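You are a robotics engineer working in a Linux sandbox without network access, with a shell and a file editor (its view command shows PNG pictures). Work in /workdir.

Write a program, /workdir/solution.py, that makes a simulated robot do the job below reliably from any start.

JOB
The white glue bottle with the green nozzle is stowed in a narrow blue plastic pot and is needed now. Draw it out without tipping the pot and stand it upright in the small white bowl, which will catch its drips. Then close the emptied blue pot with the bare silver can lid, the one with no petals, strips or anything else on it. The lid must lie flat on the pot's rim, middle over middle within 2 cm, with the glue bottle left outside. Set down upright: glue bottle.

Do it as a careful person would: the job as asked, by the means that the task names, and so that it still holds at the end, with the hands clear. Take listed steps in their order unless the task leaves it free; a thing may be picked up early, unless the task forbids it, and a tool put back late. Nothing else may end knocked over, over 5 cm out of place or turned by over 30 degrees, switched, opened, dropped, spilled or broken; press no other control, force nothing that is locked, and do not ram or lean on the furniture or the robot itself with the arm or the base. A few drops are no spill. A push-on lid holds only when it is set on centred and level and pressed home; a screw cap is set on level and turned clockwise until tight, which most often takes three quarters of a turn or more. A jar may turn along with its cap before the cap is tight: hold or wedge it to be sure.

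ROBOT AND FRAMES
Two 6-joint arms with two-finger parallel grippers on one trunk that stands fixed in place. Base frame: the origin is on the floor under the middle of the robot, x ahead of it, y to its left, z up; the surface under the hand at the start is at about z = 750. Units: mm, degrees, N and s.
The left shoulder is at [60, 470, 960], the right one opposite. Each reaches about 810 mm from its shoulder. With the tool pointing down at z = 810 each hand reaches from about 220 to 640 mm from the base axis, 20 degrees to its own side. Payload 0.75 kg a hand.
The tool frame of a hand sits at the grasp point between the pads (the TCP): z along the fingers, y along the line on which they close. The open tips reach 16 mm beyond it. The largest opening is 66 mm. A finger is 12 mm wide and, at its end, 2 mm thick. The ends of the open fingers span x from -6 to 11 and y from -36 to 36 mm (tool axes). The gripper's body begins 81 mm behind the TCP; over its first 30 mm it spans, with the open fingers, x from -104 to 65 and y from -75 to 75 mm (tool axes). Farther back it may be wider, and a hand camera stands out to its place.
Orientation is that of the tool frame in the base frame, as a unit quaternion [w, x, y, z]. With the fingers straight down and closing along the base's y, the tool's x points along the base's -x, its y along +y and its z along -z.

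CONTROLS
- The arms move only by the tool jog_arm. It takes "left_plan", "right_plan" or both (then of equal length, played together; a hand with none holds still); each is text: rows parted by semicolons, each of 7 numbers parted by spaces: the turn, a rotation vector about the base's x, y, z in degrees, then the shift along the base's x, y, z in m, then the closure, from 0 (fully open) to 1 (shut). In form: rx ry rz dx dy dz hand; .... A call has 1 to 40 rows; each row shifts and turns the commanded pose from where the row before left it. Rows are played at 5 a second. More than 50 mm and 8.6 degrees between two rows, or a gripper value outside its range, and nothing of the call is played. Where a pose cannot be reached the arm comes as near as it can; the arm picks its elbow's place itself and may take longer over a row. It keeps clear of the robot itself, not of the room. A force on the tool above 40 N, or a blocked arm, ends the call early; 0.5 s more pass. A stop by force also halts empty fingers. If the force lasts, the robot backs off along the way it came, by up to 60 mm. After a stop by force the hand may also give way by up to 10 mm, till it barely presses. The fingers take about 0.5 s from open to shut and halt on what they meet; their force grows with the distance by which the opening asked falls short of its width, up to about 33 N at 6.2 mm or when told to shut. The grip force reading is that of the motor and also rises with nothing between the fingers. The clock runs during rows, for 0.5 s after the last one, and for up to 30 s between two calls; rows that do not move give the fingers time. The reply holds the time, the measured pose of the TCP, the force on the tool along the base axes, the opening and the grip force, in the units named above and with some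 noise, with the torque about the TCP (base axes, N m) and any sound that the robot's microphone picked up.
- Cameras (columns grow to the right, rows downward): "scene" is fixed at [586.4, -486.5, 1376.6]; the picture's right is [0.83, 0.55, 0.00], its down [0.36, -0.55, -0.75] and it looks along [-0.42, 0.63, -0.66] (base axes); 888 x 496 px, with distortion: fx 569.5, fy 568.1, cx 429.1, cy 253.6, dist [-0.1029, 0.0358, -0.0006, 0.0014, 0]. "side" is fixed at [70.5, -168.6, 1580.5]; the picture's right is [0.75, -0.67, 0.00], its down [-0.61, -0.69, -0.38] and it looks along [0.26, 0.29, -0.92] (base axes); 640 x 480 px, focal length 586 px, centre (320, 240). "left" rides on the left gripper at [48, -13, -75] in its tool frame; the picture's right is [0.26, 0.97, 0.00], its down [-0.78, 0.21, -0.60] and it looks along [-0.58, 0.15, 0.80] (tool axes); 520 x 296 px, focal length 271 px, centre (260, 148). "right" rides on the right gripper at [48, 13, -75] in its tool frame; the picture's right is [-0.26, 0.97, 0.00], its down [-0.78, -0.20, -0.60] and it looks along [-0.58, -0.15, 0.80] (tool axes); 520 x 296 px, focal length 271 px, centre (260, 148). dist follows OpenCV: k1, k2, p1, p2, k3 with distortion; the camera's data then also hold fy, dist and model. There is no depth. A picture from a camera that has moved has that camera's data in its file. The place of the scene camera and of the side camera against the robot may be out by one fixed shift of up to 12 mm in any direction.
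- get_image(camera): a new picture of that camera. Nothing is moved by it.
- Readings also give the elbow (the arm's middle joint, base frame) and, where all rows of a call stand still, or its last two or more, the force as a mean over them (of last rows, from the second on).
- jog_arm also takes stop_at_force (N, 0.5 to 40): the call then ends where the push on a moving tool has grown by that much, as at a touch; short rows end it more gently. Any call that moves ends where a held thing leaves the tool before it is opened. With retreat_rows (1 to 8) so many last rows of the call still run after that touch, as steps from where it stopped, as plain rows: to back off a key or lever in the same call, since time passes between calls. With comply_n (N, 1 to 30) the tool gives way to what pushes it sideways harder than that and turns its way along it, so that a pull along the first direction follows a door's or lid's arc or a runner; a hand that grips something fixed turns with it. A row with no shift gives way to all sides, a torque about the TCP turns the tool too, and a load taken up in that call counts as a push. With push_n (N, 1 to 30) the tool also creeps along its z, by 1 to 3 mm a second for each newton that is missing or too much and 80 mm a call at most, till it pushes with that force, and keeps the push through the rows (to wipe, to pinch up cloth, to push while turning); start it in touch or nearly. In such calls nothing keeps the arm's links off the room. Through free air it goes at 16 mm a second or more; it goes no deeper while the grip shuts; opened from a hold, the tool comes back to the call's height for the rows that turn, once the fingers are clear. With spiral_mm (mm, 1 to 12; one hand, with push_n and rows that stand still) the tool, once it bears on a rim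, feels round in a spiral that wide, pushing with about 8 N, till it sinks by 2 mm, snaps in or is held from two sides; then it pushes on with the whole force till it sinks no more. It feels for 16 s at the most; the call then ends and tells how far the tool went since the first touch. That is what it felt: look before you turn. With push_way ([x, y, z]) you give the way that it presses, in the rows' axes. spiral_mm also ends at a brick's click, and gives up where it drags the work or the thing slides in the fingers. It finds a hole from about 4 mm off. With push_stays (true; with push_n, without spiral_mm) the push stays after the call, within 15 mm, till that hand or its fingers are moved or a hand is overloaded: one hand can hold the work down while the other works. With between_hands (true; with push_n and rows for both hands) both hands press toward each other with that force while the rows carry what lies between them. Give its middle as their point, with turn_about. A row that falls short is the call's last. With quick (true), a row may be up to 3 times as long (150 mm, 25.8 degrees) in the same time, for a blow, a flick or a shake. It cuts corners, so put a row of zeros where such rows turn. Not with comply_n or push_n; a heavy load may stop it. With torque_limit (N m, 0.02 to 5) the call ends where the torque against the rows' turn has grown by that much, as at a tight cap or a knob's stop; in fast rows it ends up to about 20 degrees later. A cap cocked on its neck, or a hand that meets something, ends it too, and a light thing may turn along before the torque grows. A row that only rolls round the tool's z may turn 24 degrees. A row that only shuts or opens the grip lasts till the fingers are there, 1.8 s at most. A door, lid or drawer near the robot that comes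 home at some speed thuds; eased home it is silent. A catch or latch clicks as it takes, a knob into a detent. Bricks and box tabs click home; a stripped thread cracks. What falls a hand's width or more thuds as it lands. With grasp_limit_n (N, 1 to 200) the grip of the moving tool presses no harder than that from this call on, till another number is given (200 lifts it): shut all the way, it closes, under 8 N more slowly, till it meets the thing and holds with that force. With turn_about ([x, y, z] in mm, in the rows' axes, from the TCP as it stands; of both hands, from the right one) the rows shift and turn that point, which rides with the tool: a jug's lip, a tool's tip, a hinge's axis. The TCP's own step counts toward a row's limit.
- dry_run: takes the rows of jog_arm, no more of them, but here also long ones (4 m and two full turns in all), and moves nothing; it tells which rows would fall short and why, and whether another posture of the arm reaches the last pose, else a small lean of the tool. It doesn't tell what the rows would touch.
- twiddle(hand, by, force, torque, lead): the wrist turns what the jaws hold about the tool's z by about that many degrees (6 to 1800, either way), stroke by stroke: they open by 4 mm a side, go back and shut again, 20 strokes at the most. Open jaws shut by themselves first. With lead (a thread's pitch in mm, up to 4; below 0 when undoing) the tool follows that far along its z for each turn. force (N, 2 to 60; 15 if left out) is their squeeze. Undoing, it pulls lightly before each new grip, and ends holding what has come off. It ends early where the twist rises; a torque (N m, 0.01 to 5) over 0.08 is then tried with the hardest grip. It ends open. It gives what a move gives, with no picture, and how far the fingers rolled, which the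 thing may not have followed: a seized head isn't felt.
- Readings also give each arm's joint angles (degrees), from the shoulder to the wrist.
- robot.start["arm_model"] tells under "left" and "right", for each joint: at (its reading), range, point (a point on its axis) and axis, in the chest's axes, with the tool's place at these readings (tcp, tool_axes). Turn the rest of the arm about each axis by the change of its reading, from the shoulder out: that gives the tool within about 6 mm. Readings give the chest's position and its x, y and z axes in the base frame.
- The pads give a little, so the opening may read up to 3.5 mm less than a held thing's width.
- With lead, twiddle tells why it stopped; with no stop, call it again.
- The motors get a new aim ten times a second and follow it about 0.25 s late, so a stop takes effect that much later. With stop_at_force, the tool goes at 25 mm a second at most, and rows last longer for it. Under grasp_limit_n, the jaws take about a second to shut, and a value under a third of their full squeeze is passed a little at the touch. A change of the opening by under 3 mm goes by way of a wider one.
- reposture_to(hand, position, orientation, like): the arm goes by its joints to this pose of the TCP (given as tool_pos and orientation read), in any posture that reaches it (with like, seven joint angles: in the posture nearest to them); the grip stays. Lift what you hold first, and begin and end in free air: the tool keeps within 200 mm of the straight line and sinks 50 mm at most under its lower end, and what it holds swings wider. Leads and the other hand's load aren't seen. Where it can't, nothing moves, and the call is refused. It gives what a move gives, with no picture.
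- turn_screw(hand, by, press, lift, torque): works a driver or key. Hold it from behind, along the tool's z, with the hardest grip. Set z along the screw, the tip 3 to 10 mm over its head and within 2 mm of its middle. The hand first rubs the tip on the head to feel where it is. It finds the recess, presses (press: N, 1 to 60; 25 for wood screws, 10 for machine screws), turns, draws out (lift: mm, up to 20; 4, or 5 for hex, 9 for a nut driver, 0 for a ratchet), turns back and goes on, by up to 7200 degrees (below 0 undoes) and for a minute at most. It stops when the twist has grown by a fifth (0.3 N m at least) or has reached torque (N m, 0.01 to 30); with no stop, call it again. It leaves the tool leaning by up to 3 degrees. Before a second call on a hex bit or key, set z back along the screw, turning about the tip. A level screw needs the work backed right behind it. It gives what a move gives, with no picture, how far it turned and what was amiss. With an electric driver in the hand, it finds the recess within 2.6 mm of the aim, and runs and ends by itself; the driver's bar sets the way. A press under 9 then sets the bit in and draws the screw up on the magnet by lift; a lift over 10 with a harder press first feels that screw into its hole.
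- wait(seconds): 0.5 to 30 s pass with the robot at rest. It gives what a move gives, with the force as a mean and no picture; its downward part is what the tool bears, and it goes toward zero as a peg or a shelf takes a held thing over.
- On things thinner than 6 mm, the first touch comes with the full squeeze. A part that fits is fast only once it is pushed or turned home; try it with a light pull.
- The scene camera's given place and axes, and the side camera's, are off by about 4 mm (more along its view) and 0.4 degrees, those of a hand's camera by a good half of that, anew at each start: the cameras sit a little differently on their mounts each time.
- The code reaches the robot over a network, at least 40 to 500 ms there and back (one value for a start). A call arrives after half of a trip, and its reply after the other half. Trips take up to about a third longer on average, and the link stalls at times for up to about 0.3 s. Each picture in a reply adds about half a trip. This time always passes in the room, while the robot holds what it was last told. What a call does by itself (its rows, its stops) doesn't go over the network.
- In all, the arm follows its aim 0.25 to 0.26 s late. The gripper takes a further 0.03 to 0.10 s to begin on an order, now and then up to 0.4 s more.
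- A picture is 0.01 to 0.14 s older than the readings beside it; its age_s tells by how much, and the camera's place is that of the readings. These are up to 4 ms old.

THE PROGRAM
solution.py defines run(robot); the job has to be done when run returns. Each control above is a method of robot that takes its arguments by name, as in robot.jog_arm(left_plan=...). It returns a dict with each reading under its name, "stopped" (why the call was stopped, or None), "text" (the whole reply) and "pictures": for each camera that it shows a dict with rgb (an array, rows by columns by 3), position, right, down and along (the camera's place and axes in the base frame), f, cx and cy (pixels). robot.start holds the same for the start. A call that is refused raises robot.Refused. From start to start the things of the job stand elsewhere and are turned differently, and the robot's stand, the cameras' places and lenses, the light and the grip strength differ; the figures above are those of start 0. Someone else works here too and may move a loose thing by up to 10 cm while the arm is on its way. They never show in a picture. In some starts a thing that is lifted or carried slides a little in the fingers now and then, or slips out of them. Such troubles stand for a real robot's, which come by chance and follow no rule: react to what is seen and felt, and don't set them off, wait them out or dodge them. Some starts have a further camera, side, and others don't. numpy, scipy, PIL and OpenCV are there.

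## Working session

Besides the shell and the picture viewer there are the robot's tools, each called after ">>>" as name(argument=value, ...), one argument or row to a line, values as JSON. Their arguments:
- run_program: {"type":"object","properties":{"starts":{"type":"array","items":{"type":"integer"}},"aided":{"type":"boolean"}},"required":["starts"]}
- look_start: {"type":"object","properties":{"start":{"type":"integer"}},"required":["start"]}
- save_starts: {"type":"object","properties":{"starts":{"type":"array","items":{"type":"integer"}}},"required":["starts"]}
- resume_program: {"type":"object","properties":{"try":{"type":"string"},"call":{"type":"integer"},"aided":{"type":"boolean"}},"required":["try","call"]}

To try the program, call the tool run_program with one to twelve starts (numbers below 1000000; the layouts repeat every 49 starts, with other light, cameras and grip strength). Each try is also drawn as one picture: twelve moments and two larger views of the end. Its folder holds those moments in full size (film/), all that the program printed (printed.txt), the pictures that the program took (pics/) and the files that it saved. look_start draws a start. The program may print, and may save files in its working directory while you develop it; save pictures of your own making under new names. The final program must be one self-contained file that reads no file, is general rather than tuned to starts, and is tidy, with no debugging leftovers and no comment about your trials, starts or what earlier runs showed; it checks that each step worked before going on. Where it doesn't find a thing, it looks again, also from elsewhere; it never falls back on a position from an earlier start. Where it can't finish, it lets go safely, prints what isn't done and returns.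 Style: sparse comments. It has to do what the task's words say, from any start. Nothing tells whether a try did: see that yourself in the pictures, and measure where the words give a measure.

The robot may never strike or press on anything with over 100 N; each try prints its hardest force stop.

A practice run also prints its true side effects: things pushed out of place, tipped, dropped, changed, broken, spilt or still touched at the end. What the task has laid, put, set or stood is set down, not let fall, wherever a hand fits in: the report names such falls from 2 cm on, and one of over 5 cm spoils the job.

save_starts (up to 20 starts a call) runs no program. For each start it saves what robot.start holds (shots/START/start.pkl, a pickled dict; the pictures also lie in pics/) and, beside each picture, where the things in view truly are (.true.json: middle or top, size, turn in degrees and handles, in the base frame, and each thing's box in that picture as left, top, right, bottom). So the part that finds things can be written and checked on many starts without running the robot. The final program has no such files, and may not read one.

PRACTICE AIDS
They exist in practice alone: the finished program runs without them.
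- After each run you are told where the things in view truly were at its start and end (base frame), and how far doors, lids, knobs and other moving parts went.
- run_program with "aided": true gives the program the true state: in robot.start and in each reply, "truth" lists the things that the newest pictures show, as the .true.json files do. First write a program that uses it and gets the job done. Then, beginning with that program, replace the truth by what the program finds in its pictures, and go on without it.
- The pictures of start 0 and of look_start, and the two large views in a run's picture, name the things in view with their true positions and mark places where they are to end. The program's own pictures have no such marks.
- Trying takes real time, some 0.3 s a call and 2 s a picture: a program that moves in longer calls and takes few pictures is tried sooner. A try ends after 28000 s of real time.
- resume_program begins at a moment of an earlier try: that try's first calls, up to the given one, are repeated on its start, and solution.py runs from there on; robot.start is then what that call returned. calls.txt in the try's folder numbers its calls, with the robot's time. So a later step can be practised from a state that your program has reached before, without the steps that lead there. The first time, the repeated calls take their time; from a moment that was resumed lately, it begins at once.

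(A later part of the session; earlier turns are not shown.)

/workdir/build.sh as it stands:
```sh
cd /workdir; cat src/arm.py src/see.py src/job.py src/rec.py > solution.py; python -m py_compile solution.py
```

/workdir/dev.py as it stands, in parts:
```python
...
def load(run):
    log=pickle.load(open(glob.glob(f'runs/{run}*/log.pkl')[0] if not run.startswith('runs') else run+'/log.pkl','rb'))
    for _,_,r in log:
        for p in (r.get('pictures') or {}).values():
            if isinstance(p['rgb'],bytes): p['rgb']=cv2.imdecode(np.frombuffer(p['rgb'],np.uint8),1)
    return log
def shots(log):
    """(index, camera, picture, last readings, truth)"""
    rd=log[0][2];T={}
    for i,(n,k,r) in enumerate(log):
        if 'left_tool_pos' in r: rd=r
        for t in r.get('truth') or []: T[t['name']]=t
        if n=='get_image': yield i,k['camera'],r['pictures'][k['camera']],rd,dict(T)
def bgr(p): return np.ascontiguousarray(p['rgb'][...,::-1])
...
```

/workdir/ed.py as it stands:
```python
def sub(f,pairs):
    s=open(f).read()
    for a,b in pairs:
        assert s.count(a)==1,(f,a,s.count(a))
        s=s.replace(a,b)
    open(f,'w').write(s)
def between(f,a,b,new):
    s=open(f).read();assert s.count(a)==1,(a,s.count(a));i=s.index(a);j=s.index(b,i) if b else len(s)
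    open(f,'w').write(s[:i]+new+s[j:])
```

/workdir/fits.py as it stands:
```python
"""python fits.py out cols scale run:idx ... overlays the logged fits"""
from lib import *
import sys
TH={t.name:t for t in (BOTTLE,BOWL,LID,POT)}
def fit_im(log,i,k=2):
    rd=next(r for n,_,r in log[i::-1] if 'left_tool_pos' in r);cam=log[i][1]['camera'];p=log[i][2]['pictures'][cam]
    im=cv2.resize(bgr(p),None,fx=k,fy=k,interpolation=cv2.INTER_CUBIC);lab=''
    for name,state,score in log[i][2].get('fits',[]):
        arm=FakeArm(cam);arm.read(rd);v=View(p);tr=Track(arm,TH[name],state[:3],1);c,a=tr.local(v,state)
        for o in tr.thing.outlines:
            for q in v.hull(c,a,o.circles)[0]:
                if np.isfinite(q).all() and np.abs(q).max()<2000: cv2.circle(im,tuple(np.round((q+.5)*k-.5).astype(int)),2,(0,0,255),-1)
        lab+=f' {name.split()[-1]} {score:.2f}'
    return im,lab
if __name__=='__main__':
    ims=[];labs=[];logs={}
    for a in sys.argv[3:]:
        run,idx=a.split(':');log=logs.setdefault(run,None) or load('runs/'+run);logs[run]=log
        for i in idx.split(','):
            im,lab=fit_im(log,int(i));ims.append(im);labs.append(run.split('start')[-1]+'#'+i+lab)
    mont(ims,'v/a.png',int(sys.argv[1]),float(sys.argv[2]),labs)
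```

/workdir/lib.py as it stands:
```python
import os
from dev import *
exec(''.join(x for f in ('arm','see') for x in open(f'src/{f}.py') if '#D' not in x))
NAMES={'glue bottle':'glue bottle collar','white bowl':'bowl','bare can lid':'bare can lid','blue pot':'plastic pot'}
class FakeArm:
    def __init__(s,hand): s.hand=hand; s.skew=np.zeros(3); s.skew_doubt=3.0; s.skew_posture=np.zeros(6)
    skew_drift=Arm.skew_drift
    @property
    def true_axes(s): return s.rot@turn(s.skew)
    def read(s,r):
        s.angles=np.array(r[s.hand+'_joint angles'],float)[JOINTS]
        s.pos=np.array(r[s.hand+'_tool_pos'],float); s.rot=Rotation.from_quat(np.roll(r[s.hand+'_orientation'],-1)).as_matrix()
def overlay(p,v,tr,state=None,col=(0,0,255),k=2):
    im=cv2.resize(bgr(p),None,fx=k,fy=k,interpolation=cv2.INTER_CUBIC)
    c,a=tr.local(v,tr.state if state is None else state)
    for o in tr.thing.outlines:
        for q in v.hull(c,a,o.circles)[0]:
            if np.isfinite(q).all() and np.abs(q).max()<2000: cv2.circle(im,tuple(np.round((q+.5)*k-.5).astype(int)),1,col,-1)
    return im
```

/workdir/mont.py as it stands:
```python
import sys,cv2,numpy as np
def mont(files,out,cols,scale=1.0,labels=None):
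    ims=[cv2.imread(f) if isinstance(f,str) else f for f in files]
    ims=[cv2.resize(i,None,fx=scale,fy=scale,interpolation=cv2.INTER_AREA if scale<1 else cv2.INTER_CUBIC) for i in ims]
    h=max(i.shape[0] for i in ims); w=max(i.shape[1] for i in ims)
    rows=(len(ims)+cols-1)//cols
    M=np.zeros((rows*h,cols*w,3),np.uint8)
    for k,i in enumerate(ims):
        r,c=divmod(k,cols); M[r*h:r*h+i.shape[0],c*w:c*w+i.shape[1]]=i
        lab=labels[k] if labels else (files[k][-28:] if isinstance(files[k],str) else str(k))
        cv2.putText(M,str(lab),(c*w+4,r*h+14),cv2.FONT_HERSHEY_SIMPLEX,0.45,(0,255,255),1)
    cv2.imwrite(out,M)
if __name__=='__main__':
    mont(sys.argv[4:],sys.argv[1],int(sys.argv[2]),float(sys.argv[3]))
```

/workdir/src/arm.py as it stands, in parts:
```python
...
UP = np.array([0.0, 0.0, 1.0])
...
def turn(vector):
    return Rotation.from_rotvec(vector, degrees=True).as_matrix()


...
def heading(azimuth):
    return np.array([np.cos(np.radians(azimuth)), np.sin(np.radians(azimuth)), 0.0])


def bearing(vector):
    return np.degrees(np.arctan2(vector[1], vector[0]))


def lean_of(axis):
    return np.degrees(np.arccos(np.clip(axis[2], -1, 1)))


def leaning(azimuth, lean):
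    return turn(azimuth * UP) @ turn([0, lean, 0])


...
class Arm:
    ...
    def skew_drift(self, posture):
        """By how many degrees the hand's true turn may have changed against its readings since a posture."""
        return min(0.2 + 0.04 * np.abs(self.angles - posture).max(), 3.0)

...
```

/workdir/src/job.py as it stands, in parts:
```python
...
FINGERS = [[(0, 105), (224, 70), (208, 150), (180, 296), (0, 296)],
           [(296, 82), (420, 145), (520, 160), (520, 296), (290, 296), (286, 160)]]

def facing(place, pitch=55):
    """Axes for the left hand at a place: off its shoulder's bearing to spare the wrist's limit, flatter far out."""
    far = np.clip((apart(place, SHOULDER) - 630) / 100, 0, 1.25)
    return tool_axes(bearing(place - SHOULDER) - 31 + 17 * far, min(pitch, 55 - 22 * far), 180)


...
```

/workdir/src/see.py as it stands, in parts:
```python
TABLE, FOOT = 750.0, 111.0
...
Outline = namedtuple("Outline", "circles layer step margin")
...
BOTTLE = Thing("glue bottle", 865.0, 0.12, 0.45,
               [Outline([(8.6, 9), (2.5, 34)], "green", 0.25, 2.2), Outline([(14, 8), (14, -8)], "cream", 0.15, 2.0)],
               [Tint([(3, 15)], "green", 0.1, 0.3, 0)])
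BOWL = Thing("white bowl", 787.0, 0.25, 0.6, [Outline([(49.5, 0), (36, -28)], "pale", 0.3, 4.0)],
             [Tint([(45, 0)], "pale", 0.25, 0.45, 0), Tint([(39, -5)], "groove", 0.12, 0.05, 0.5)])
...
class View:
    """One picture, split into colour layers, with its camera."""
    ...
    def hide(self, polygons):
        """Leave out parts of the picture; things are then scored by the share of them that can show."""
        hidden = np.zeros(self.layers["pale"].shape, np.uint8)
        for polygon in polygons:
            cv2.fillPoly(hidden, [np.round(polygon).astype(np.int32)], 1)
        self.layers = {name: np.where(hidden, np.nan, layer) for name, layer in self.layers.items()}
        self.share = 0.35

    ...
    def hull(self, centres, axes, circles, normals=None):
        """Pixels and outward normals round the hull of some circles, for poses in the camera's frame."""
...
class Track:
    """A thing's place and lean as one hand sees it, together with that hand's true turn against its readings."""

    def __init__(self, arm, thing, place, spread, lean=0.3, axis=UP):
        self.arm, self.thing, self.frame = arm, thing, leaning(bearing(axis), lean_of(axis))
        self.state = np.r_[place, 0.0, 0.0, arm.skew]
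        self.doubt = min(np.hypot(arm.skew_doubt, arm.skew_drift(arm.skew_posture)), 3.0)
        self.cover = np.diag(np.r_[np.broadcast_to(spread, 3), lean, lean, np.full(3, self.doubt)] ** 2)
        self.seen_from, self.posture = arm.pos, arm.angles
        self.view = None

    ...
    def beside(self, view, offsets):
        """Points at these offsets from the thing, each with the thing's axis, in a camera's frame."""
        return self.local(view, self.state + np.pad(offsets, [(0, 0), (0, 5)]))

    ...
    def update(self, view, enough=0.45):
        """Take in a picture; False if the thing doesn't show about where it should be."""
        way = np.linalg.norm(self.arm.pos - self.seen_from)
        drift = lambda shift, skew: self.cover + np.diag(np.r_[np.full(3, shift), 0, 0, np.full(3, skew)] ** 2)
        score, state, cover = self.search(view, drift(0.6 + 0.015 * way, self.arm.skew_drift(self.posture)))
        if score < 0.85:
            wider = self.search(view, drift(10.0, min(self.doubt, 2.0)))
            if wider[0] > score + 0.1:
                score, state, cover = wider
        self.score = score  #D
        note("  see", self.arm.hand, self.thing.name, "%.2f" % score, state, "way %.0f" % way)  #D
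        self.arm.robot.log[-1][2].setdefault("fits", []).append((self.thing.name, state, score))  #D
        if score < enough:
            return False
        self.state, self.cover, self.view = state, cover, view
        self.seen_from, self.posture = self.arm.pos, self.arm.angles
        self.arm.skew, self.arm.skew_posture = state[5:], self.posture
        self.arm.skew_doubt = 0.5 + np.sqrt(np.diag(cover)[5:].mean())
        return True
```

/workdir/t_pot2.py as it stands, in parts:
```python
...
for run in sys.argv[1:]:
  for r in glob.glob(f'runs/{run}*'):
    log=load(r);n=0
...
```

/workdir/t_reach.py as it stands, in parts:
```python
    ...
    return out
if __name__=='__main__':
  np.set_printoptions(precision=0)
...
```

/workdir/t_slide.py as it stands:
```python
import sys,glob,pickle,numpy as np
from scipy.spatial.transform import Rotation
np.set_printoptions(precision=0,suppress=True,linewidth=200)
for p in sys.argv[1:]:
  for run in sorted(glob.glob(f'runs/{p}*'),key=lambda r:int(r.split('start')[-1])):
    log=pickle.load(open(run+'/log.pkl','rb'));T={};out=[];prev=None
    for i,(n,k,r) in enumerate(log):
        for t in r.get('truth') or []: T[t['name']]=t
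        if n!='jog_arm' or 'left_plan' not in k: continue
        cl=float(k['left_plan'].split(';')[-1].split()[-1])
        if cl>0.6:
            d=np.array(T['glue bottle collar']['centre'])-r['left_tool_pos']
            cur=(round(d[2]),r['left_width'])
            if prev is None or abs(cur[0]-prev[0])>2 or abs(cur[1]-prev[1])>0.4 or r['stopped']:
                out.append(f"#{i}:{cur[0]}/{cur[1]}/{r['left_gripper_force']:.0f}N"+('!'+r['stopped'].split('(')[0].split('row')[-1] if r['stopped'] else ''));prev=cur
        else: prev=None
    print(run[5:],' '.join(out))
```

```bash
cd /workdir && python rep.py 017; python t_slide.py 017; cat runs/017*/printed.txt | head -20; grep -h "flat" runs/017*/notes.txt
```

```text
  3 t1 foot(0,-4) plan(36,100,10,100) ld(0,-5) ld(0,-9) END bot(-1,-3,46)t0 lid(-1,-9,47)t0 bowl:6mm,1deg,t0 | lbowl.52 lbottle.51 rlid.50 lpot.68 llid.69
 15 t0 [30 white bowl was lost from sight] [38 white bowl was lost from sight] [44 white bowl was lost from sight] [50 white bowl was lost from sight] [56 white bowl was lost from sight] [62 white bowl was lost from sight] [68 white bowl was lost from sight] END bot(133,43,-5)t90 lid(-90,-201,40)t0 | lbowl.10 lbottle.27
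 16 t1 [24 white bowl was lost from sight] [27 white bowl [274. -12. 787.] failed] [36 white bowl was lost from sight] [42 white bowl was lost from sight] [48 white bowl was lost from sight] [51 white bowl [270. -12. 787.] failed] END bot(140,279,7)t89 lid(-89,-200,40)t0 | lbowl.00 lbottle.47
 18 t1 [24 white bowl was lost from sight] [27 white bowl [262.  68. 787.] failed] [33 white bowl [262.  68. 787.] failed] [39 white bowl [262.  68. 787.] failed] END bot(163,-258,183)t41 lid(-100,-203,40)t0 | lbowl.00 lbottle.27
 23 t2 [29 white bowl was lost from sight] [32 white bowl [246.  44. 787.] failed] [38 white bowl [246.  40. 787.] failed] [44 white bowl [246.  40. 787.] failed] END bot(102,203,39)t0 lid(-90,-200,40)t0 | lbowl.00 lbottle.51
 24 t0 [30 white bowl was lost from sight] [33 white bowl [306. 100. 787.] failed] [39 white bowl [306. 100. 787.] failed] [45 white bowl [306. 100. 787.] failed] END bot(-3,-78,-23)t93 lid(-90,-200,40)t0 bowl:37mm,-18deg,t71 | lbowl.40 lbottle.00
017_start3 #20:11/26.3/14N #23:9/25.7/12N
017_start15 #26:10/27.0/20N #27:-7/26.2/18N #110:6/26.2/19N #118:-1/26.2/19N #131:2/26.2/19N
017_start16 #20:17/27.0/27N #21:16/26.4/20N #25:16/26.8/20N #28:10/26.3/17N #32:7/25.8/17N #35:2/25.8/15N #62:1/24.8/10N #80:2/24.4/9N #82:5/24.4/8N
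017_start18 #20:18/27.1/13N #50:8/27.0/12N #51:8/26.5/13N
017_start23 #24:16/28.4/22N #25:17/27.6/21N #26:14/27.4/20N #33:17/27.4/20N #51:13/27.3/19N #63:9/27.3/20N #75:9/26.9/19N
017_start24 #26:8/26.4/12N #32:7/25.9/11N #44:2/25.6/10N #54:1/25.2/9N #59:-119/23.2/0N! 8  #60:-231/23.2/0N
Not done: standing the glue bottle in the bowl and closing the pot with the lid (the left arm can't turn its camera to the table).
Not done: standing the glue bottle in the bowl and closing the pot with the lid (the white bowl can't be found).
Not done: standing the glue bottle in the bowl and closing the pot with the lid (the left arm can't turn its camera to the table).
The hands aren't clear: the left arm can't turn its camera to the table.
Not done: standing the glue bottle in the bowl and closing the pot with the lid (the white bowl can't be found).
Not done: standing the glue bottle in the bowl and closing the pot with the lid (the fallen bottle lies where the hand can't get at it).
#13 flat [40. 49. 96. 65.]
#11 flat [33. 47. 97. 60.]
#13 flat [ 47.  62. 100.  62.]
#13 flat [41. 53. 96. 53.]
#13 flat [40. 50. 93. 71.]
#11 flat [32. 45. 82. 42.]
```

```bash
cd /workdir && for s in 16 18 24; do grep -v "TRUE\|survey\|miss" runs/017_start$s/notes.txt | sed -n 5,18p | cut -c1-120; done; python fits.py 3 0.6 017_start16:24,27 017_start18:24,27 017_start24:30,33 017_start23:29,32 017_start15:30
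```

```text
#14   see left glue bottle 0.68 [468.2 -12.7 861.7   0.1  -0.   -0.4   0.2   0.7] way 29
#18   see left glue bottle 0.73 [468.7 -12.  862.7   0.1  -0.1  -1.1  -0.2   0.2] way 35
#18 grip [-53.6  -0.5  84.4]
#20 gripped 27.0
#21 lifted 26.4
#24   see left glue bottle 0.61 [266.4 -13.8 924.   -0.1  -0.4  -3.8   0.7  -1.9] way 0
#24   hold [-50.   -5.3  81.1]
#24   see left white bowl 0.00 [268.7 -10.7 789.9   0.    0.   -0.8   0.3   0.4] way 66
#24 TROUBLE the white bowl was lost from sight
#27   see left glue bottle 0.63 [370.9  24.9 999.1   0.   -0.2  -6.    1.3  -4.5] way 0
#27   hold [-49.5  -4.4  81.5]
#27   see left white bowl 0.30 [247.7 -22.8 799.3  -0.    0.   -4.6   0.8  -3.5] way 0
#27 guess white bowl [274. -12. 787.] failed
#31   see left glue bottle 0.64 [ 400.3   54.3 1049.5   -0.    -0.1   -6.7    1.1   -5.5] way 0
#13 flat [ 47.  62. 100.  62.]
#16   see left glue bottle 0.49 [468.6 -10.7 861.4   0.1  -0.1  -0.3   3.3   1.7] way 32
#18   see left glue bottle 0.69 [469.4  -9.5 862.5   0.1  -0.1   0.8   1.9   1.6] way 36
#18 grip [-50.1  -0.7  85. ]
#20 gripped 27.1
#21 lifted 27.1
#24   see left glue bottle 0.64 [258.2  76.8 928.5  -0.1  -0.2  -0.7   0.7   0.4] way 0
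#24   hold [-46.6  -3.4  81.8]
#24   see left white bowl 0.13 [259.9  72.3 791.5  -0.   -0.    0.2   1.1   1.3] way 63
#24 TROUBLE the white bowl was lost from sight
#27   see left glue bottle 0.59 [ 358.2  110.4 1003.2    0.     0.1   -1.4   -0.3   -0.7] way 0
#27   hold [-47.3  -1.8  81. ]
#27   see left white bowl 0.00 [262.   68.  787.   -0.    0.   -1.4  -0.3  -0.7] way 0
#27 guess white bowl [262.  68. 787.] failed
#13 flat [40. 50. 93. 71.]
#18   see left glue bottle 0.62 [472.8  40.6 867.1   0.1  -0.1  -0.4  -0.    0.9] way 33
#22   see left glue bottle 0.68 [473.2  42.8 869.5   0.1  -0.2  -0.9  -1.5   0. ] way 36
#24   see left glue bottle 0.71 [474.   41.9 869.7   0.1  -0.2  -1.5  -1.2   1.6] way 4
#24 grip [-48.7   0.6  85.4]
#26 gripped 26.4
#27 lifted 26.3
#30   see left glue bottle 0.61 [307.3  93.7 926.9   0.    0.   -1.2  -0.3   2.3] way 0
#30   hold [-49.3   0.2  86.5]
#30   see left white bowl 0.40 [308.6  97.5 795.6   0.    0.   -1.8  -0.4   1.4] way 69
#30 TROUBLE the white bowl was lost from sight
#33   see left glue bottle 0.66 [399.  150.5 995.    0.    0.1  -0.6   0.5   3.1] way 0
#33   hold [-49.4   0.9  86.8]
#33   see left white bowl 0.55 [308.6  94.5 788.8   0.   -0.   -0.6   0.3   3.2] way 0
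```

View /workdir/v/a.png

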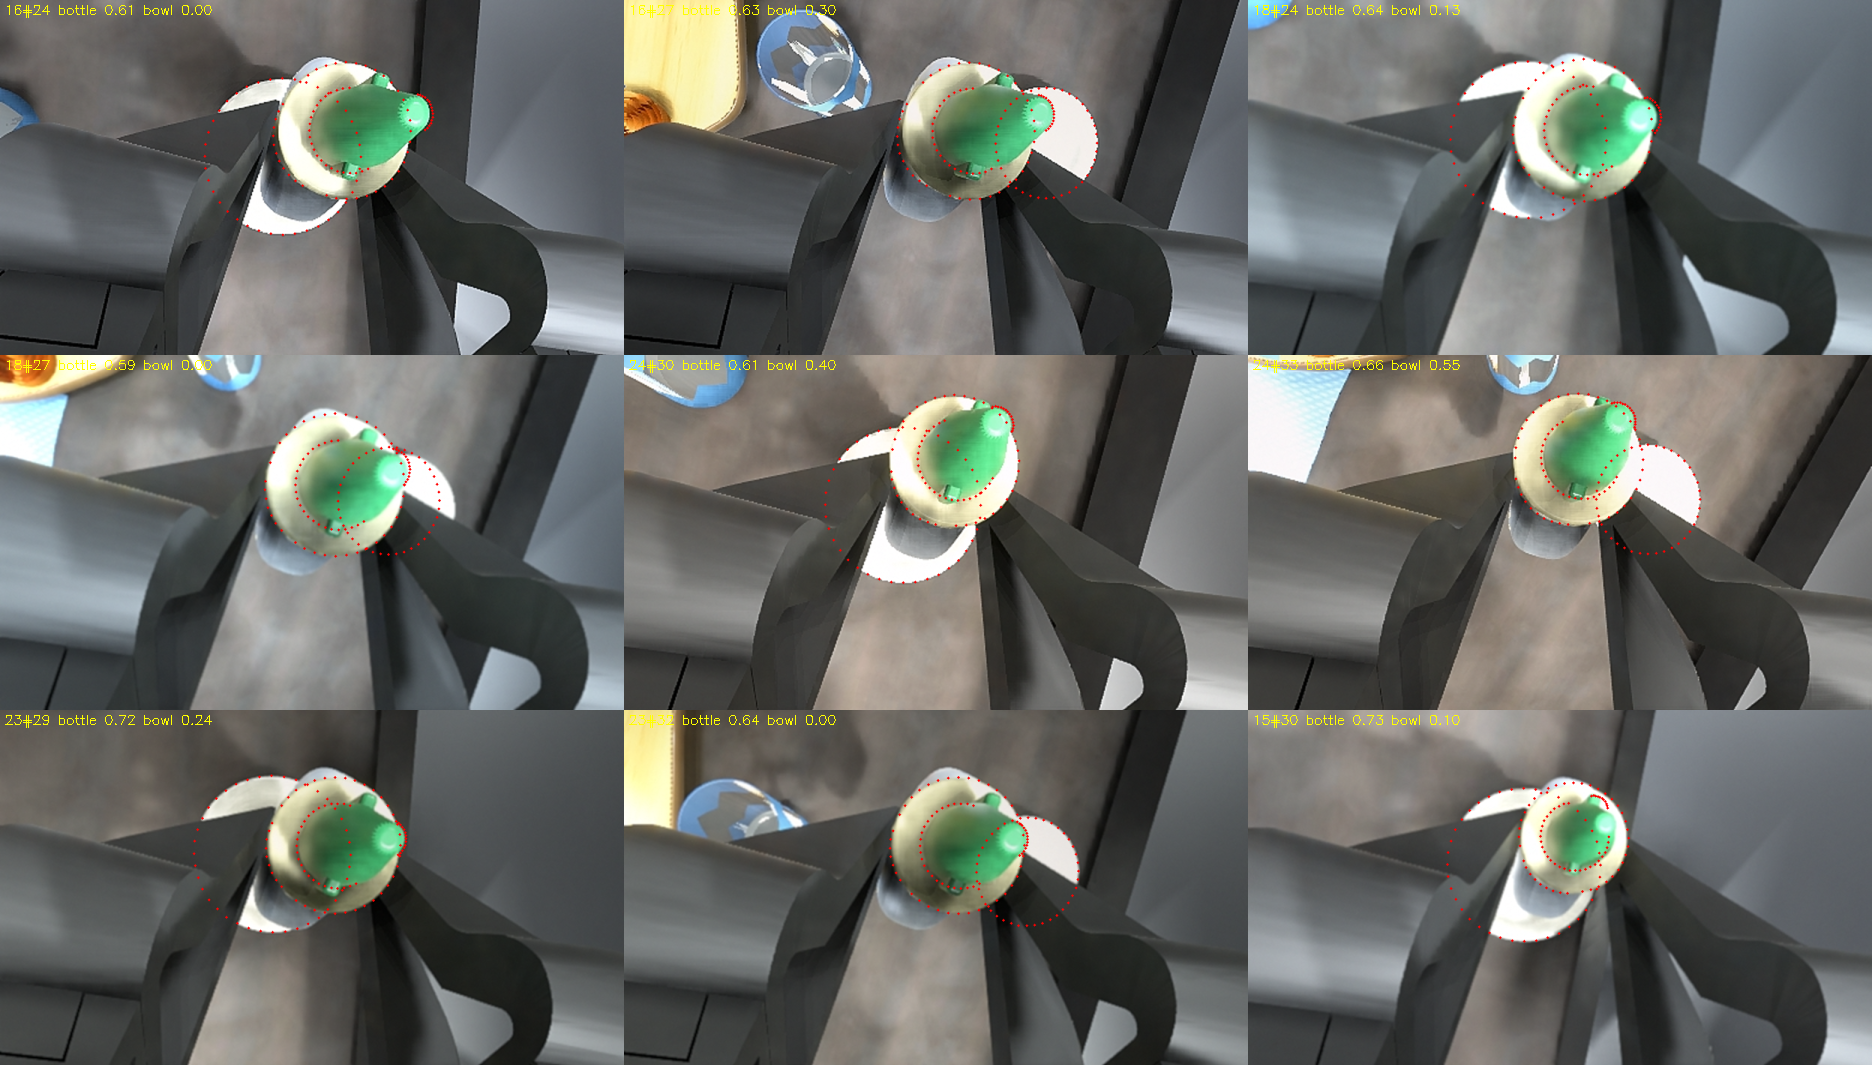

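```bash
cd /workdir && grep "TRUE glue\|hold" runs/017_start16/notes.txt | awk '{printf "%s", $0; if (NR%2==0) print ""}' | sed 's/  */ /g; s/TRUE glue bottle//g' | cut -c1-120 | sed -n 1,30p; python - <<'EOF'
from dev import *
ims=[];labs=[]
for run,idx in (('017_start16',(18,24,36,63,79)),('017_start24',(24,30,45,55,58))):
    log=load('runs/'+run);S={i:(p,rd,T) for i,c,p,rd,T in shots(log) if c=='left'}
    for i in idx:
        j=min(S,key=lambda k:abs(k-i));p,rd,T=S[j]
        ims.append(bgr(p)[20:220,170:380]);labs.append(f"{run[-2:]}#{j} w{rd['left_width']} t{T['glue bottle']['tilt']}")
mont(ims,'v/a.png',5,1.6,labs)
EOF
```

```text
  [470.0, -10.0, 812.0] tilt 0 yaw -90.0#19  [468.0, -10.0, 812.0] tilt 1 yaw -90.0
#21  [469.0, -9.0, 938.0] tilt 1 yaw -88.0#22  [271.0, -11.0, 937.0] tilt 2 yaw -105.0
#23  [269.0, -11.0, 872.0] tilt 2 yaw -106.0#24 hold [-50. -5.3 81.1]
#25  [270.0, -11.0, 947.0] tilt 2 yaw -105.0#26  [375.0, 28.0, 947.0] tilt 6 yaw -93.0
#27 hold [-49.5 -4.4 81.5]#28  [406.0, 57.0, 997.0] tilt 8 yaw -87.0
#31 hold [-52. -1.8 85.8]#32  [374.0, 28.0, 937.0] tilt 9 yaw -91.0
#33 hold [-54.5 -0. 89.8]#34  [256.0, -17.0, 935.0] tilt 7 yaw -105.0
#35  [257.0, -18.0, 887.0] tilt 8 yaw -106.0#36 hold [-55.5 2.5 93.4]
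#37  [257.0, -17.0, 934.0] tilt 8 yaw -106.0#38  [373.0, 24.0, 935.0] tilt 8 yaw -93.0
#39 hold [-57.3 3.1 92.7]#40  [267.0, -12.0, 936.0] tilt 7 yaw -105.0
#41  [267.0, -10.0, 885.0] tilt 7 yaw -105.0#42 hold [-57.7 3.8 93. ]
#43  [268.0, -9.0, 934.0] tilt 7 yaw -105.0#44  [369.0, 23.0, 933.0] tilt 7 yaw -93.0
#45 hold [-53.8 0.2 94.9]#46  [266.0, 2.0, 935.0] tilt 8 yaw -104.0
#47  [265.0, 0.0, 880.0] tilt 9 yaw -104.0#48 hold [-54.7 2.4 93.7]
#49  [267.0, 1.0, 935.0] tilt 8 yaw -104.0#50  [368.0, 20.0, 935.0] tilt 11 yaw -93.0
#51 hold [-56.8 3.3 93.3]#52  [403.0, 46.0, 992.0] tilt 12 yaw -89.0
#55 hold [-55.5 2.8 92.6]#56  [368.0, 16.0, 936.0] tilt 13 yaw -94.0
#57 hold [-56.8 3.6 93. ]#58  [314.0, 215.0, 992.0] tilt 14 yaw -83.0
#61 hold [-52.5 -0.1 95.5]#62  [372.0, 14.0, 934.0] tilt 20 yaw -91.0
#63 hold [-61.1 2.5 92.8]#64  [419.0, -14.0, 933.0] tilt 18 yaw -88.0
#65 hold [-61.4 1.7 93.1]#66  [340.0, -128.0, 978.0] tilt 21 yaw -97.0
#69 hold [-65.6 2.1 91.5]#70  [372.0, 13.0, 935.0] tilt 21 yaw -90.0
#71 hold [-62.2 1.5 92.3]#72  [488.0, 183.0, 989.0] tilt 22 yaw -68.0
#75 hold [-61.5 0.6 92.3]#76  [370.0, 14.0, 936.0] tilt 23 yaw -91.0
#77 hold [-62.1 0.8 92. ]#78  [378.0, -51.0, 936.0] tilt 24 yaw -94.0
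#79 hold [-62. 1. 92.3]#80  [428.0, 240.0, 942.0] tilt 25 yaw -67.0
#82  [432.0, 242.0, 849.0] tilt 25 yaw -67.0#83  [432.0, 242.0, 847.0] tilt 25 yaw -66.0
#84  [433.0, 243.0, 845.0] tilt 25 yaw -66.0#85  [433.0, 244.0, 841.0] tilt 25 yaw -66.0
#87  [434.0, 243.0, 837.0] tilt 25 yaw -66.0#88  [434.0, 243.0, 834.0] tilt 25 yaw -66.0
#89  [433.0, 243.0, 831.0] tilt 25 yaw -66.0#91  [433.0, 244.0, 827.0] tilt 25 yaw -66.0
```

View /workdir/v/a.png

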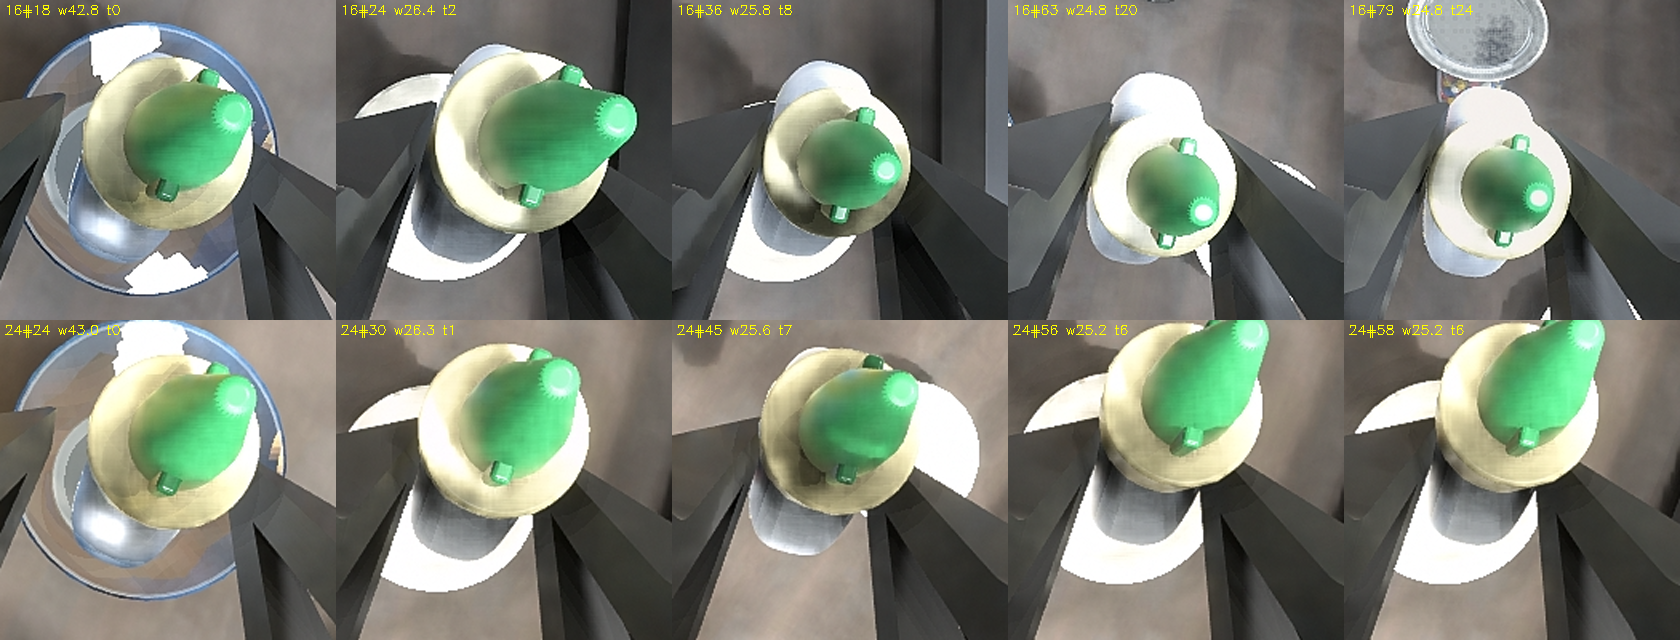

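```bash
cd /workdir && python - <<'EOF'
from ed import *
sub('src/see.py',[
('''spread, lean=0.3, axis=UP):
        self.arm, self.thing, self.frame = arm, thing, leaning(bearing(axis), lean_of(axis))
''','''spread, lean=0.3, axis=UP, learns=True):
        self.arm, self.thing, self.learns = arm, thing, learns
        self.frame = leaning(bearing(axis), lean_of(axis))
'''),
("arm.skew_drift(arm.skew_posture)), 3.0)\n","arm.skew_drift(arm.skew_posture)), 3.0) if learns else 0.05\n"),
('''        self.arm.skew, self.arm.skew_posture = state[5:], self.posture
        self.arm.skew_doubt = 0.5 + np.sqrt(np.diag(cover)[5:].mean())
''','''        if self.learns:
            self.arm.skew, self.arm.skew_posture = state[5:], self.posture
            self.arm.skew_doubt = 0.5 + np.sqrt(np.diag(cover)[5:].mean())
'''),
])
EOF
cat > t_hold.py <<'EOF'
from lib import *
import sys,copy
exec(open('src/job.py').read().split('def facing')[0])
rng=np.random.default_rng(0)
def cases(runs):
  for run in runs:
    for r in sorted(glob.glob(f'runs/{run}*')):
        log=load(r);notes=open(r+'/notes.txt').read().split('\n')
        g=next(l for l in notes if ' grip ' in l);foot=np.array([float(x) for x in g.split('[')[1].strip(']').split()]);gi=int(g.split()[0][1:])
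        skew=log[gi][2]['fits'][-1][1][5:];n=0
        for i,c,p,rd,T in shots(log):
            f=[x for x in log[i][2].get('fits',[]) if x[0]=='white bowl']
            if i<=gi or not f or rd['left_width']>30 or rd['left_width']<24.5: continue
            col,b=np.array(T['glue bottle collar']['centre']),np.array(T['glue bottle']['centre'])
            true=col+(b-col)*111/53-np.array(T['bowl']['centre'])-18*UP
            if np.hypot(*true[:2])>25 or n>=3: continue
            n+=1
            yield r[5:],i,p,rd,foot,skew,f[0][1],true,T['glue bottle']['tilt']
if __name__=='__main__':
  E={}
  for name,i,p,rd,foot,skew,st,true,tilt in cases(sys.argv[1:]):
    arm=FakeArm('left');arm.read(rd);arm.skew=skew;arm.skew_doubt=1;arm.skew_posture=arm.angles
    v0=View(p);b=Track(arm,BOTTLE,arm.pos+arm.true_axes@foot+FOOT*UP,[2,2,12],4,learns=False);b.update(v0)
    out=f'{name[2:].replace("_start","/")}#{i} t{tilt} b{b.score:.2f} l{lean_of(b.axis):.0f}'
    for m in ('collar','body'):
        v=copy.copy(v0);cs,ax=b.beside(v,np.outer([0,-13,13],heading(bearing(arm.rot[:,2]))))
        v.hide([*FINGERS,v.hull(cs[0],ax[0],[(4,35),(14.5,9),(14.5,-9)])[0]]+([*v.hull(cs,ax,[(11,-26),(11,-FOOT)])[0]] if m=='body' else []));v.share=0.2
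        arm.skew=skew;w=Track(arm,BOWL,st[:3]+rng.normal(size=3)*[3,3,2],[5,5,4],learns=False);w.update(v,0)
        e1=b.place-FOOT*b.axis-w.place-true;e2=b.place-FOOT*UP-w.place-true
        out+=f' | {m} {w.score:.2f} free {np.round(e1).astype(int)} vert {np.round(e2[:2]).astype(int)}'
        E.setdefault(m+'free',[]).append(e1);E.setdefault(m+'vert',[]).append(e2)
    print(out)
  for k,e in E.items(): print(k,np.mean(e,0),np.std(e,0))
EOF
python t_hold.py 016 017
```

```text
Traceback (most recent call last):
  File "/workdir/t_hold.py", line 24, in <module>
    out=f'{name[2:].replace("_start","/")}#{i} t{tilt} b{b.score:.2f} l{lean_of(b.axis):.0f}'
                                                         ^^^^^^^
AttributeError: 'Track' object has no attribute 'score'
```

```bash
cd /workdir && sed -i "s/if '#D' not in x))/if '#D' not in x or 'self.score' in x))/" lib.py && python t_hold.py 016 017 | sed 's/  */ /g; s/\[ /[/g'
```

```text
6/15#33 t1 b0.71 l0 | collar 0.97 free [3 0 -3] vert [2 1] | body 0.73 free [3 0 -3] vert [2 1]
6/15#35 t3 b0.71 l3 | collar 0.97 free [6 -3 -2] vert [4 2] | body 0.97 free [6 -3 -2] vert [5 3]
6/16#35 t1 b0.61 l0 | collar 0.90 free [5 3 -1] vert [5 3] | body 0.92 free [4 3 -1] vert [5 3]
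6/16#37 t1 b0.67 l3 | collar 0.95 free [-1 -1 -3] vert [4 -1] | body 0.95 free [-2 -1 -3] vert [4 0]
6/21#33 t4 b0.62 l5 | collar 0.95 free [3 0 -2] vert [0 9] | body 0.72 free [4 0 -3] vert [0 9]
6/21#35 t4 b0.57 l5 | collar 0.96 free [2 -1 -2] vert [-1 8] | body 0.97 free [2 -1 -3] vert [-1 8]
6/22#33 t1 b0.65 l6 | collar 0.92 free [-6 3 -3] vert [5 -1] | body 0.72 free [-6 3 -3] vert [5 -1]
6/22#35 t0 b0.54 l3 | collar 0.96 free [1 -4 -2] vert [3 1] | body 0.96 free [1 -4 -2] vert [3 1]
6/3#38 t1 b0.70 l2 | collar 0.80 free [2 4 -4] vert [0 1] | body 0.72 free [2 4 -4] vert [0 1]
6/3#40 t0 b0.68 l1 | collar 0.97 free [3 3 -4] vert [1 1] | body 0.97 free [3 3 -3] vert [1 1]
7/15#30 t0 b0.70 l0 | collar 0.90 free [2 -1 -3] vert [2 0] | body 0.93 free [2 -1 -2] vert [2 0]
7/15#36 t4 b0.71 l4 | collar 0.97 free [0 0 -4] vert [6 -5] | body 0.96 free [2 1 -4] vert [7 -5]
7/15#38 t4 b0.71 l4 | collar 0.98 free [2 1 -4] vert [6 -5] | body 0.98 free [2 1 -3] vert [7 -5]
7/16#24 t2 b0.60 l4 | collar 0.93 free [6 1 -3] vert [-1 0] | body 0.69 free [6 1 -2] vert [-1 1]
7/16#36 t8 b0.66 l4 | collar 0.85 free [0 12 -10] vert [-8 12] | body 0.48 free [2 17 -30] vert [-7 17]
7/16#42 t7 b0.62 l3 | collar 0.65 free [-5 19 -4] vert [-4 13] | body 0.47 free [1 19 -8] vert [2 13]
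7/18#24 t1 b0.64 l2 | collar 0.71 free [7 2 -2] vert [3 5] | body 0.96 free [7 2 -4] vert [3 5]
7/23#29 t2 b0.72 l3 | collar 0.85 free [6 1 -4] vert [2 5] | body 0.70 free [6 1 -4] vert [2 5]
7/24#30 t1 b0.61 l1 | collar 0.91 free [4 3 -3] vert [5 1] | body 0.93 free [3 3 -3] vert [5 1]
7/24#56 t6 b0.62 l3 | collar 0.92 free [6 -6 -4] vert [11 -7] | body 0.92 free [6 -6 -4] vert [11 -7]
7/24#58 t6 b0.61 l3 | collar 0.93 free [5 -7 -3] vert [11 -7] | body 0.93 free [6 -6 -3] vert [11 -6]
7/3#24 t8 b0.71 l9 | collar 0.96 free [3 10 -5] vert [2 -8] | body 0.96 free [3 10 -6] vert [2 -8]
7/3#27 t7 b0.71 l8 | collar 0.93 free [3 7 -4] vert [2 -8] | body 0.93 free [2 7 -4] vert [2 -8]
7/3#29 t6 b0.67 l7 | collar 0.97 free [4 8 -2] vert [2 -6] | body 0.97 free [3 8 -2] vert [2 -6]
collarfree [2.5 2.3 -3.4] [3.1 5.5 1.7]
collarvert [2.6 0.7 -3.6] [4.1 5.8 1.8]
bodyfree [2.9 2.5 -4.4] [2.7 6. 5.4]
bodyvert [3.1 1. -4.7] [3.7 6.3 5.5]
```

```bash
cd /workdir && cat > t_lean.py <<'EOF'
import sys,glob,pickle,numpy as np
from scipy.spatial.transform import Rotation
for p in sys.argv[1:]:
  for run in sorted(glob.glob(f'runs/{p}*'),key=lambda r:int(r.split('start')[-1])):
    log=pickle.load(open(run+'/log.pkl','rb'));T={};out=[];ref=None;prev=None
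    for i,(n,k,r) in enumerate(log):
        for t in r.get('truth') or []: T[t['name']]=t
        if n!='jog_arm' or 'left_plan' not in k: continue
        cl=float(k['left_plan'].split(';')[-1].split()[-1])
        R=Rotation.from_quat(np.roll(r['left_orientation'],-1)).as_matrix()
        col=np.array(T['glue bottle collar']['centre']);ax=(col-T['glue bottle']['centre']);ax/=np.linalg.norm(ax)
        a=R.T@ax;cur=np.array([np.degrees(np.arctan2(a[0],-a[2])),np.degrees(np.arcsin(a[1])),(col-r['left_tool_pos'])[2]])
        if cl<0.6: ref=cur;prev=None;continue
        d=cur-ref
        if prev is None or np.abs(d-prev).max()>2.4:
            out.append(f"#{i}:{d[0]:.0f},{d[1]:.0f},z{d[2]:.0f}");prev=d
    print(run[5:].replace('_start','/'),' '.join(out[:12]))
EOF
python t_lean.py 015 016 017
```

```text
015/3 #24:2,0,z-1 #25:0,0,z-17 #37:4,0,z-17 #40:7,1,z-17 #60:10,-0,z-16 #79:13,-1,z-16 #106:16,-1,z-16 #109:21,-2,z-16
015/4 #25:-0,-0,z0
015/15 #25:1,2,z0 #26:-0,0,z-116 #45:-1,2,z0 #46:1,1,z-42 #60:-1,2,z0 #79:-1,2,z3
015/16 #26:-0,2,z-2 #27:0,-0,z-101 #48:0,1,z0
015/17 #26:1,3,z-4 #29:1,4,z-6
015/18 #27:0,0,z-1 #32:1,2,z-3
015/19 #29:-0,0,z0 #53:0,2,z4
015/20 #25:0,2,z1
015/21 #22:0,0,z-2 #23:-1,-0,z-14
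015/22 #28:0,4,z-2 #30:96,66,z-219
016/3 #33:0,-0,z0
016/15 #29:-0,1,z0 #30:0,-1,z-19 #34:-2,-2,z-16 #41:1,-1,z-14
016/16 #29:-0,1,z0 #30:-0,-1,z-30
016/21 #29:0,0,z-0 #31:-4,2,z-1 #47:-1,1,z-1
016/22 #29:-0,1,z0
017/3 #20:1,0,z-1 #40:-1,2,z-3
017/15 #26:-0,1,z0 #27:-0,0,z-17 #29:-0,-2,z-15 #42:-0,-1,z-17 #85:-1,-1,z-15 #90:-1,1,z-18 #110:-4,-1,z-4 #118:-2,-1,z-12 #130:-2,-1,z-9
017/16 #20:-0,1,z-0 #28:-1,-2,z-7 #32:-1,-1,z-10 #35:-4,-1,z-15 #64:-4,-2,z-18 #66:-1,-2,z-18 #76:-2,-1,z-16 #82:-2,-2,z-12
017/18 #20:-0,1,z0 #50:4,1,z-11
017/23 #24:-1,2,z0 #51:1,1,z-2 #63:2,-1,z-6 #75:6,-3,z-7
017/24 #26:-0,0,z-0 #40:1,-0,z-3 #44:-1,2,z-6 #54:2,2,z-7 #59:93,13,z-127 #60:92,15,z-239
```

```bash
cd /workdir && cat > t_hold2.py <<'EOF'
from t_hold import *
C=list(cases(['016','017']));E={};ims=[];labs=[]
for name,i,p,rd,foot,skew,st,true,tilt in C:
    arm=FakeArm('left');arm.read(rd);arm.skew=skew;arm.skew_doubt=1;arm.skew_posture=arm.angles
    v0=View(p);v0.layers['bright']=np.log(cv2.GaussianBlur(p['rgb'].astype(np.float32),(0,0),0.7).mean(2)/255+0.03)
    w=None
    for key,th in (('plain',BOTTLE),('tip',BOTTLE._replace(outlines=BOTTLE.outlines+[Outline([(2.5,34)],'bright',0.12,0.7)]))):
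        b=Track(arm,th,arm.pos+arm.true_axes@foot+FOOT*UP,[2,2,12],3,learns=False);b.update(v0)
        if w is None:
            v=copy.copy(v0);cs,ax=b.beside(v,np.zeros((1,3)));v.hide([*FINGERS,v.hull(cs[0],ax[0],[(4,35),(14.5,9),(14.5,-9)])[0]]);v.share=0.2
            w=Track(arm,BOWL,st[:3],[5,5,4],learns=False);w.update(v,0)
        e=(b.place-FOOT*b.axis-w.place-true)@turn(bearing(arm.rot[:,2])*UP);E.setdefault(key,[]).append(e)
    ims.append(overlay(p,v0,b,k=3)[150:480,690:1110]);labs.append(f'{name[2:]}#{i} {b.score:.2f} {np.round(e[:2])}')
for k,e in E.items(): print(k,np.median(e,0),np.std(e,0),np.round(np.array(e)[:,:2].T))
mont(ims[:10]+ims[13:21],'v/a.png',6,0.7,labs[:10]+labs[13:21])
EOF
python t_hold2.py
```

```text
plain [-2.2  2.9 -3. ] [4.8 3.5 1.2] [[ -0.   2.  -3.  -0.  -0.  -4.  -1.  -1.  -4.  -2.  -8.  -2.  -1.  -2.  -3. -19.  -3.  -2.  -5.   6.   6.  -9.  -6.  -7.]
 [  3.   6.   4.   1.   4.  -3.  -2.   2.   3.   3.  -6.   0.   2.   6.   3.  -5.   7.   5.  -4.   6.   5.   4.   3.   4.]]
tip [-3.1  4.2 -4.2] [6.  2.8 1.7] [[  8.   8.   1.   9.  -2.   2.  -3.  -3.  -5.  -3.  -2.  -3.  -3.  -2.  -3. -22.  -4.  -3.  -4.  -7.  -7.  -8.  -7.  -8.]
 [ -1.   1.  -0.  -5.   8.   6.   4.   3.   3.   4.   5.   3.   5.   6.   7.   2.   7.   6.   4.   4.   4.   5.   4.   5.]]
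```

View /workdir/v/a.png

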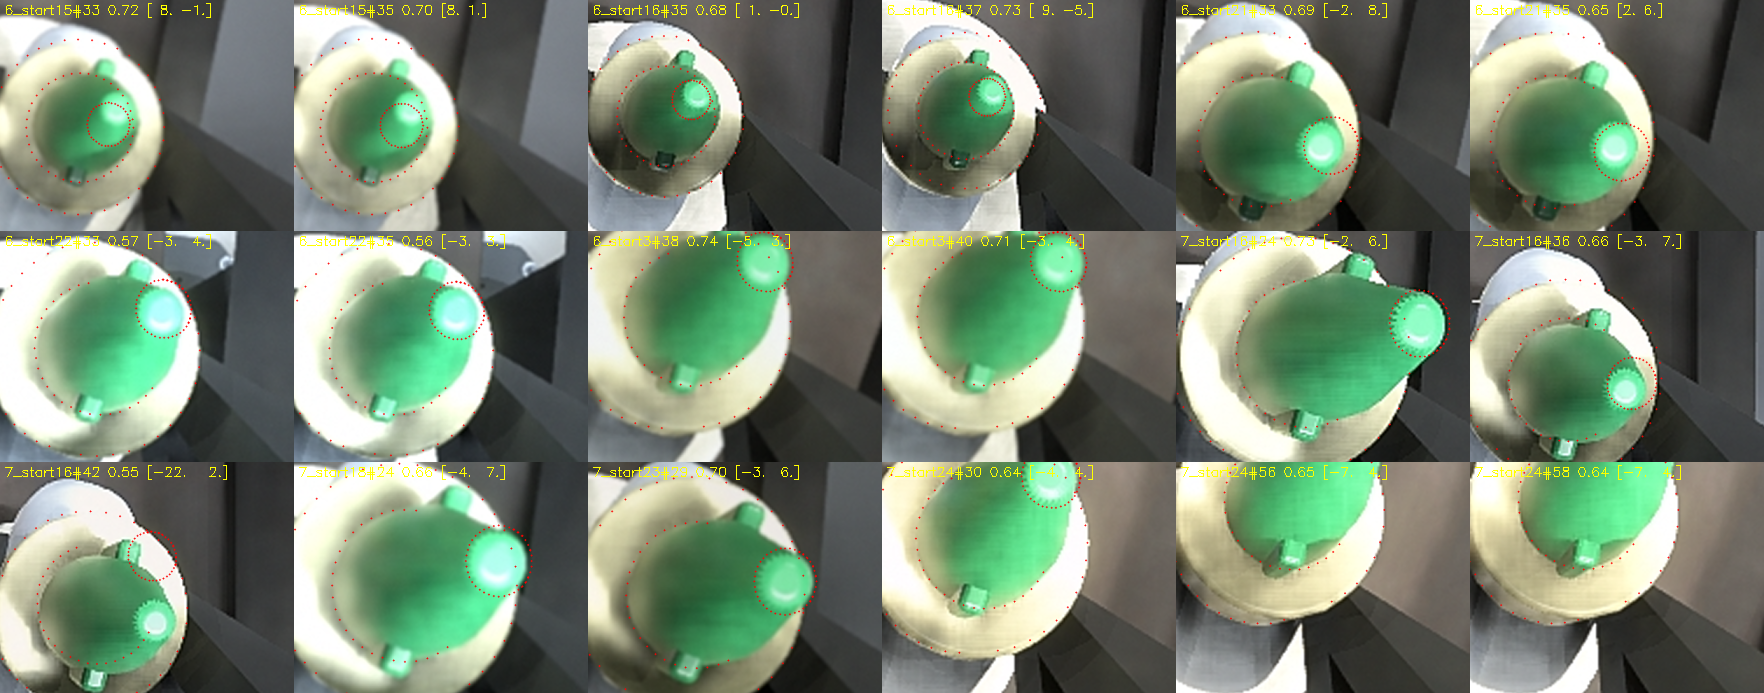

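```bash
cd /workdir && cat > t_hold3.py <<'EOF'
from t_hold import *
C=list(cases(['016','017']));E={}
def model(r,h,step,margin,cone):
    return BOTTLE._replace(outlines=[Outline(cone+[(2.3,h)],"green",0.25,2.2),BOTTLE.outlines[1],Outline([(r,h)],'bright',step,margin)])
M={}
for r in (1.5,2.0):
  for h in (34,36):
    for cone in ([(8.6,9)],[(8.3,9),(7.6,15)]):
        M[(r,h,len(cone))]=model(r,h,0.12,1.0,cone)
for name,i,p,rd,foot,skew,st,true,tilt in C:
    arm=FakeArm('left');arm.read(rd);arm.skew=skew;arm.skew_doubt=1;arm.skew_posture=arm.angles
    v0=View(p);rgb=cv2.GaussianBlur(p['rgb'].astype(np.float32),(0,0),0.7)/255
    v0.layers['bright']=np.log(rgb.mean(2)+0.03)-np.clip(8*(rgb[...,0]-0.9*rgb[...,1]),0,1)
    w=None
    for key,th in M.items():
        b=Track(arm,th,arm.pos+arm.true_axes@foot+FOOT*UP,[2,2,12],3,learns=False);b.update(v0,0)
        if w is None:
            v=copy.copy(v0);cs,ax=b.beside(v,np.zeros((1,3)));v.hide([*FINGERS,v.hull(cs[0],ax[0],[(4,35),(14.5,9),(14.5,-9)])[0]]);v.share=0.2
            w=Track(arm,BOWL,st[:3],[5,5,4],learns=False);w.update(v,0)
        e=(b.place-FOOT*b.axis-w.place-true)@turn(bearing(arm.rot[:,2])*UP);E.setdefault(key,[]).append(np.r_[e,100*b.score])
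for k,e in E.items(): print(k,np.median(e,0),np.std(e,0),np.abs(np.array(e)-np.median(e,0)).max(0))
EOF
time python t_hold3.py
```

```text
(1.5, 34, 1) [-2.8  3.3 -1.9 74.6] [2.3 1.4 1.4 4.2] [ 5.6  3.5  5.3 11.5]
(1.5, 34, 2) [-2.8  3.1 -2.1 76.7] [2.  1.4 0.9 3.9] [ 3.5  3.   1.8 10.8]
(1.5, 36, 1) [-1.7  1.8 -2.  73.4] [4.2 1.9 1.6 3.9] [19.5  7.2  5.6  7.7]
(1.5, 36, 2) [-1.4  1.6 -2.1 75.1] [4.3 2.  1.6 3.7] [20.2  7.3  5.3  7. ]
(2.0, 34, 1) [-2.7  3.5 -2.9 76. ] [2.2 1.5 0.9 3.8] [5.8 3.2 2.1 8.4]
(2.0, 34, 2) [-2.8  3.5 -2.6 77.8] [2.5 1.2 1.1 3.5] [5.8 2.6 3.1 7.7]
(2.0, 36, 1) [-1.5  1.9 -2.9 75.6] [2.  1.1 1.6 3.9] [6.6 2.1 6.  9.4]
(2.0, 36, 2) [-1.4  1.9 -2.8 77.2] [1.6 1.5 1.5 3.6] [3.8 4.1 5.7 7.8]
real	4m23.547s
user	4m54.057s
sys	0m3.510s
```

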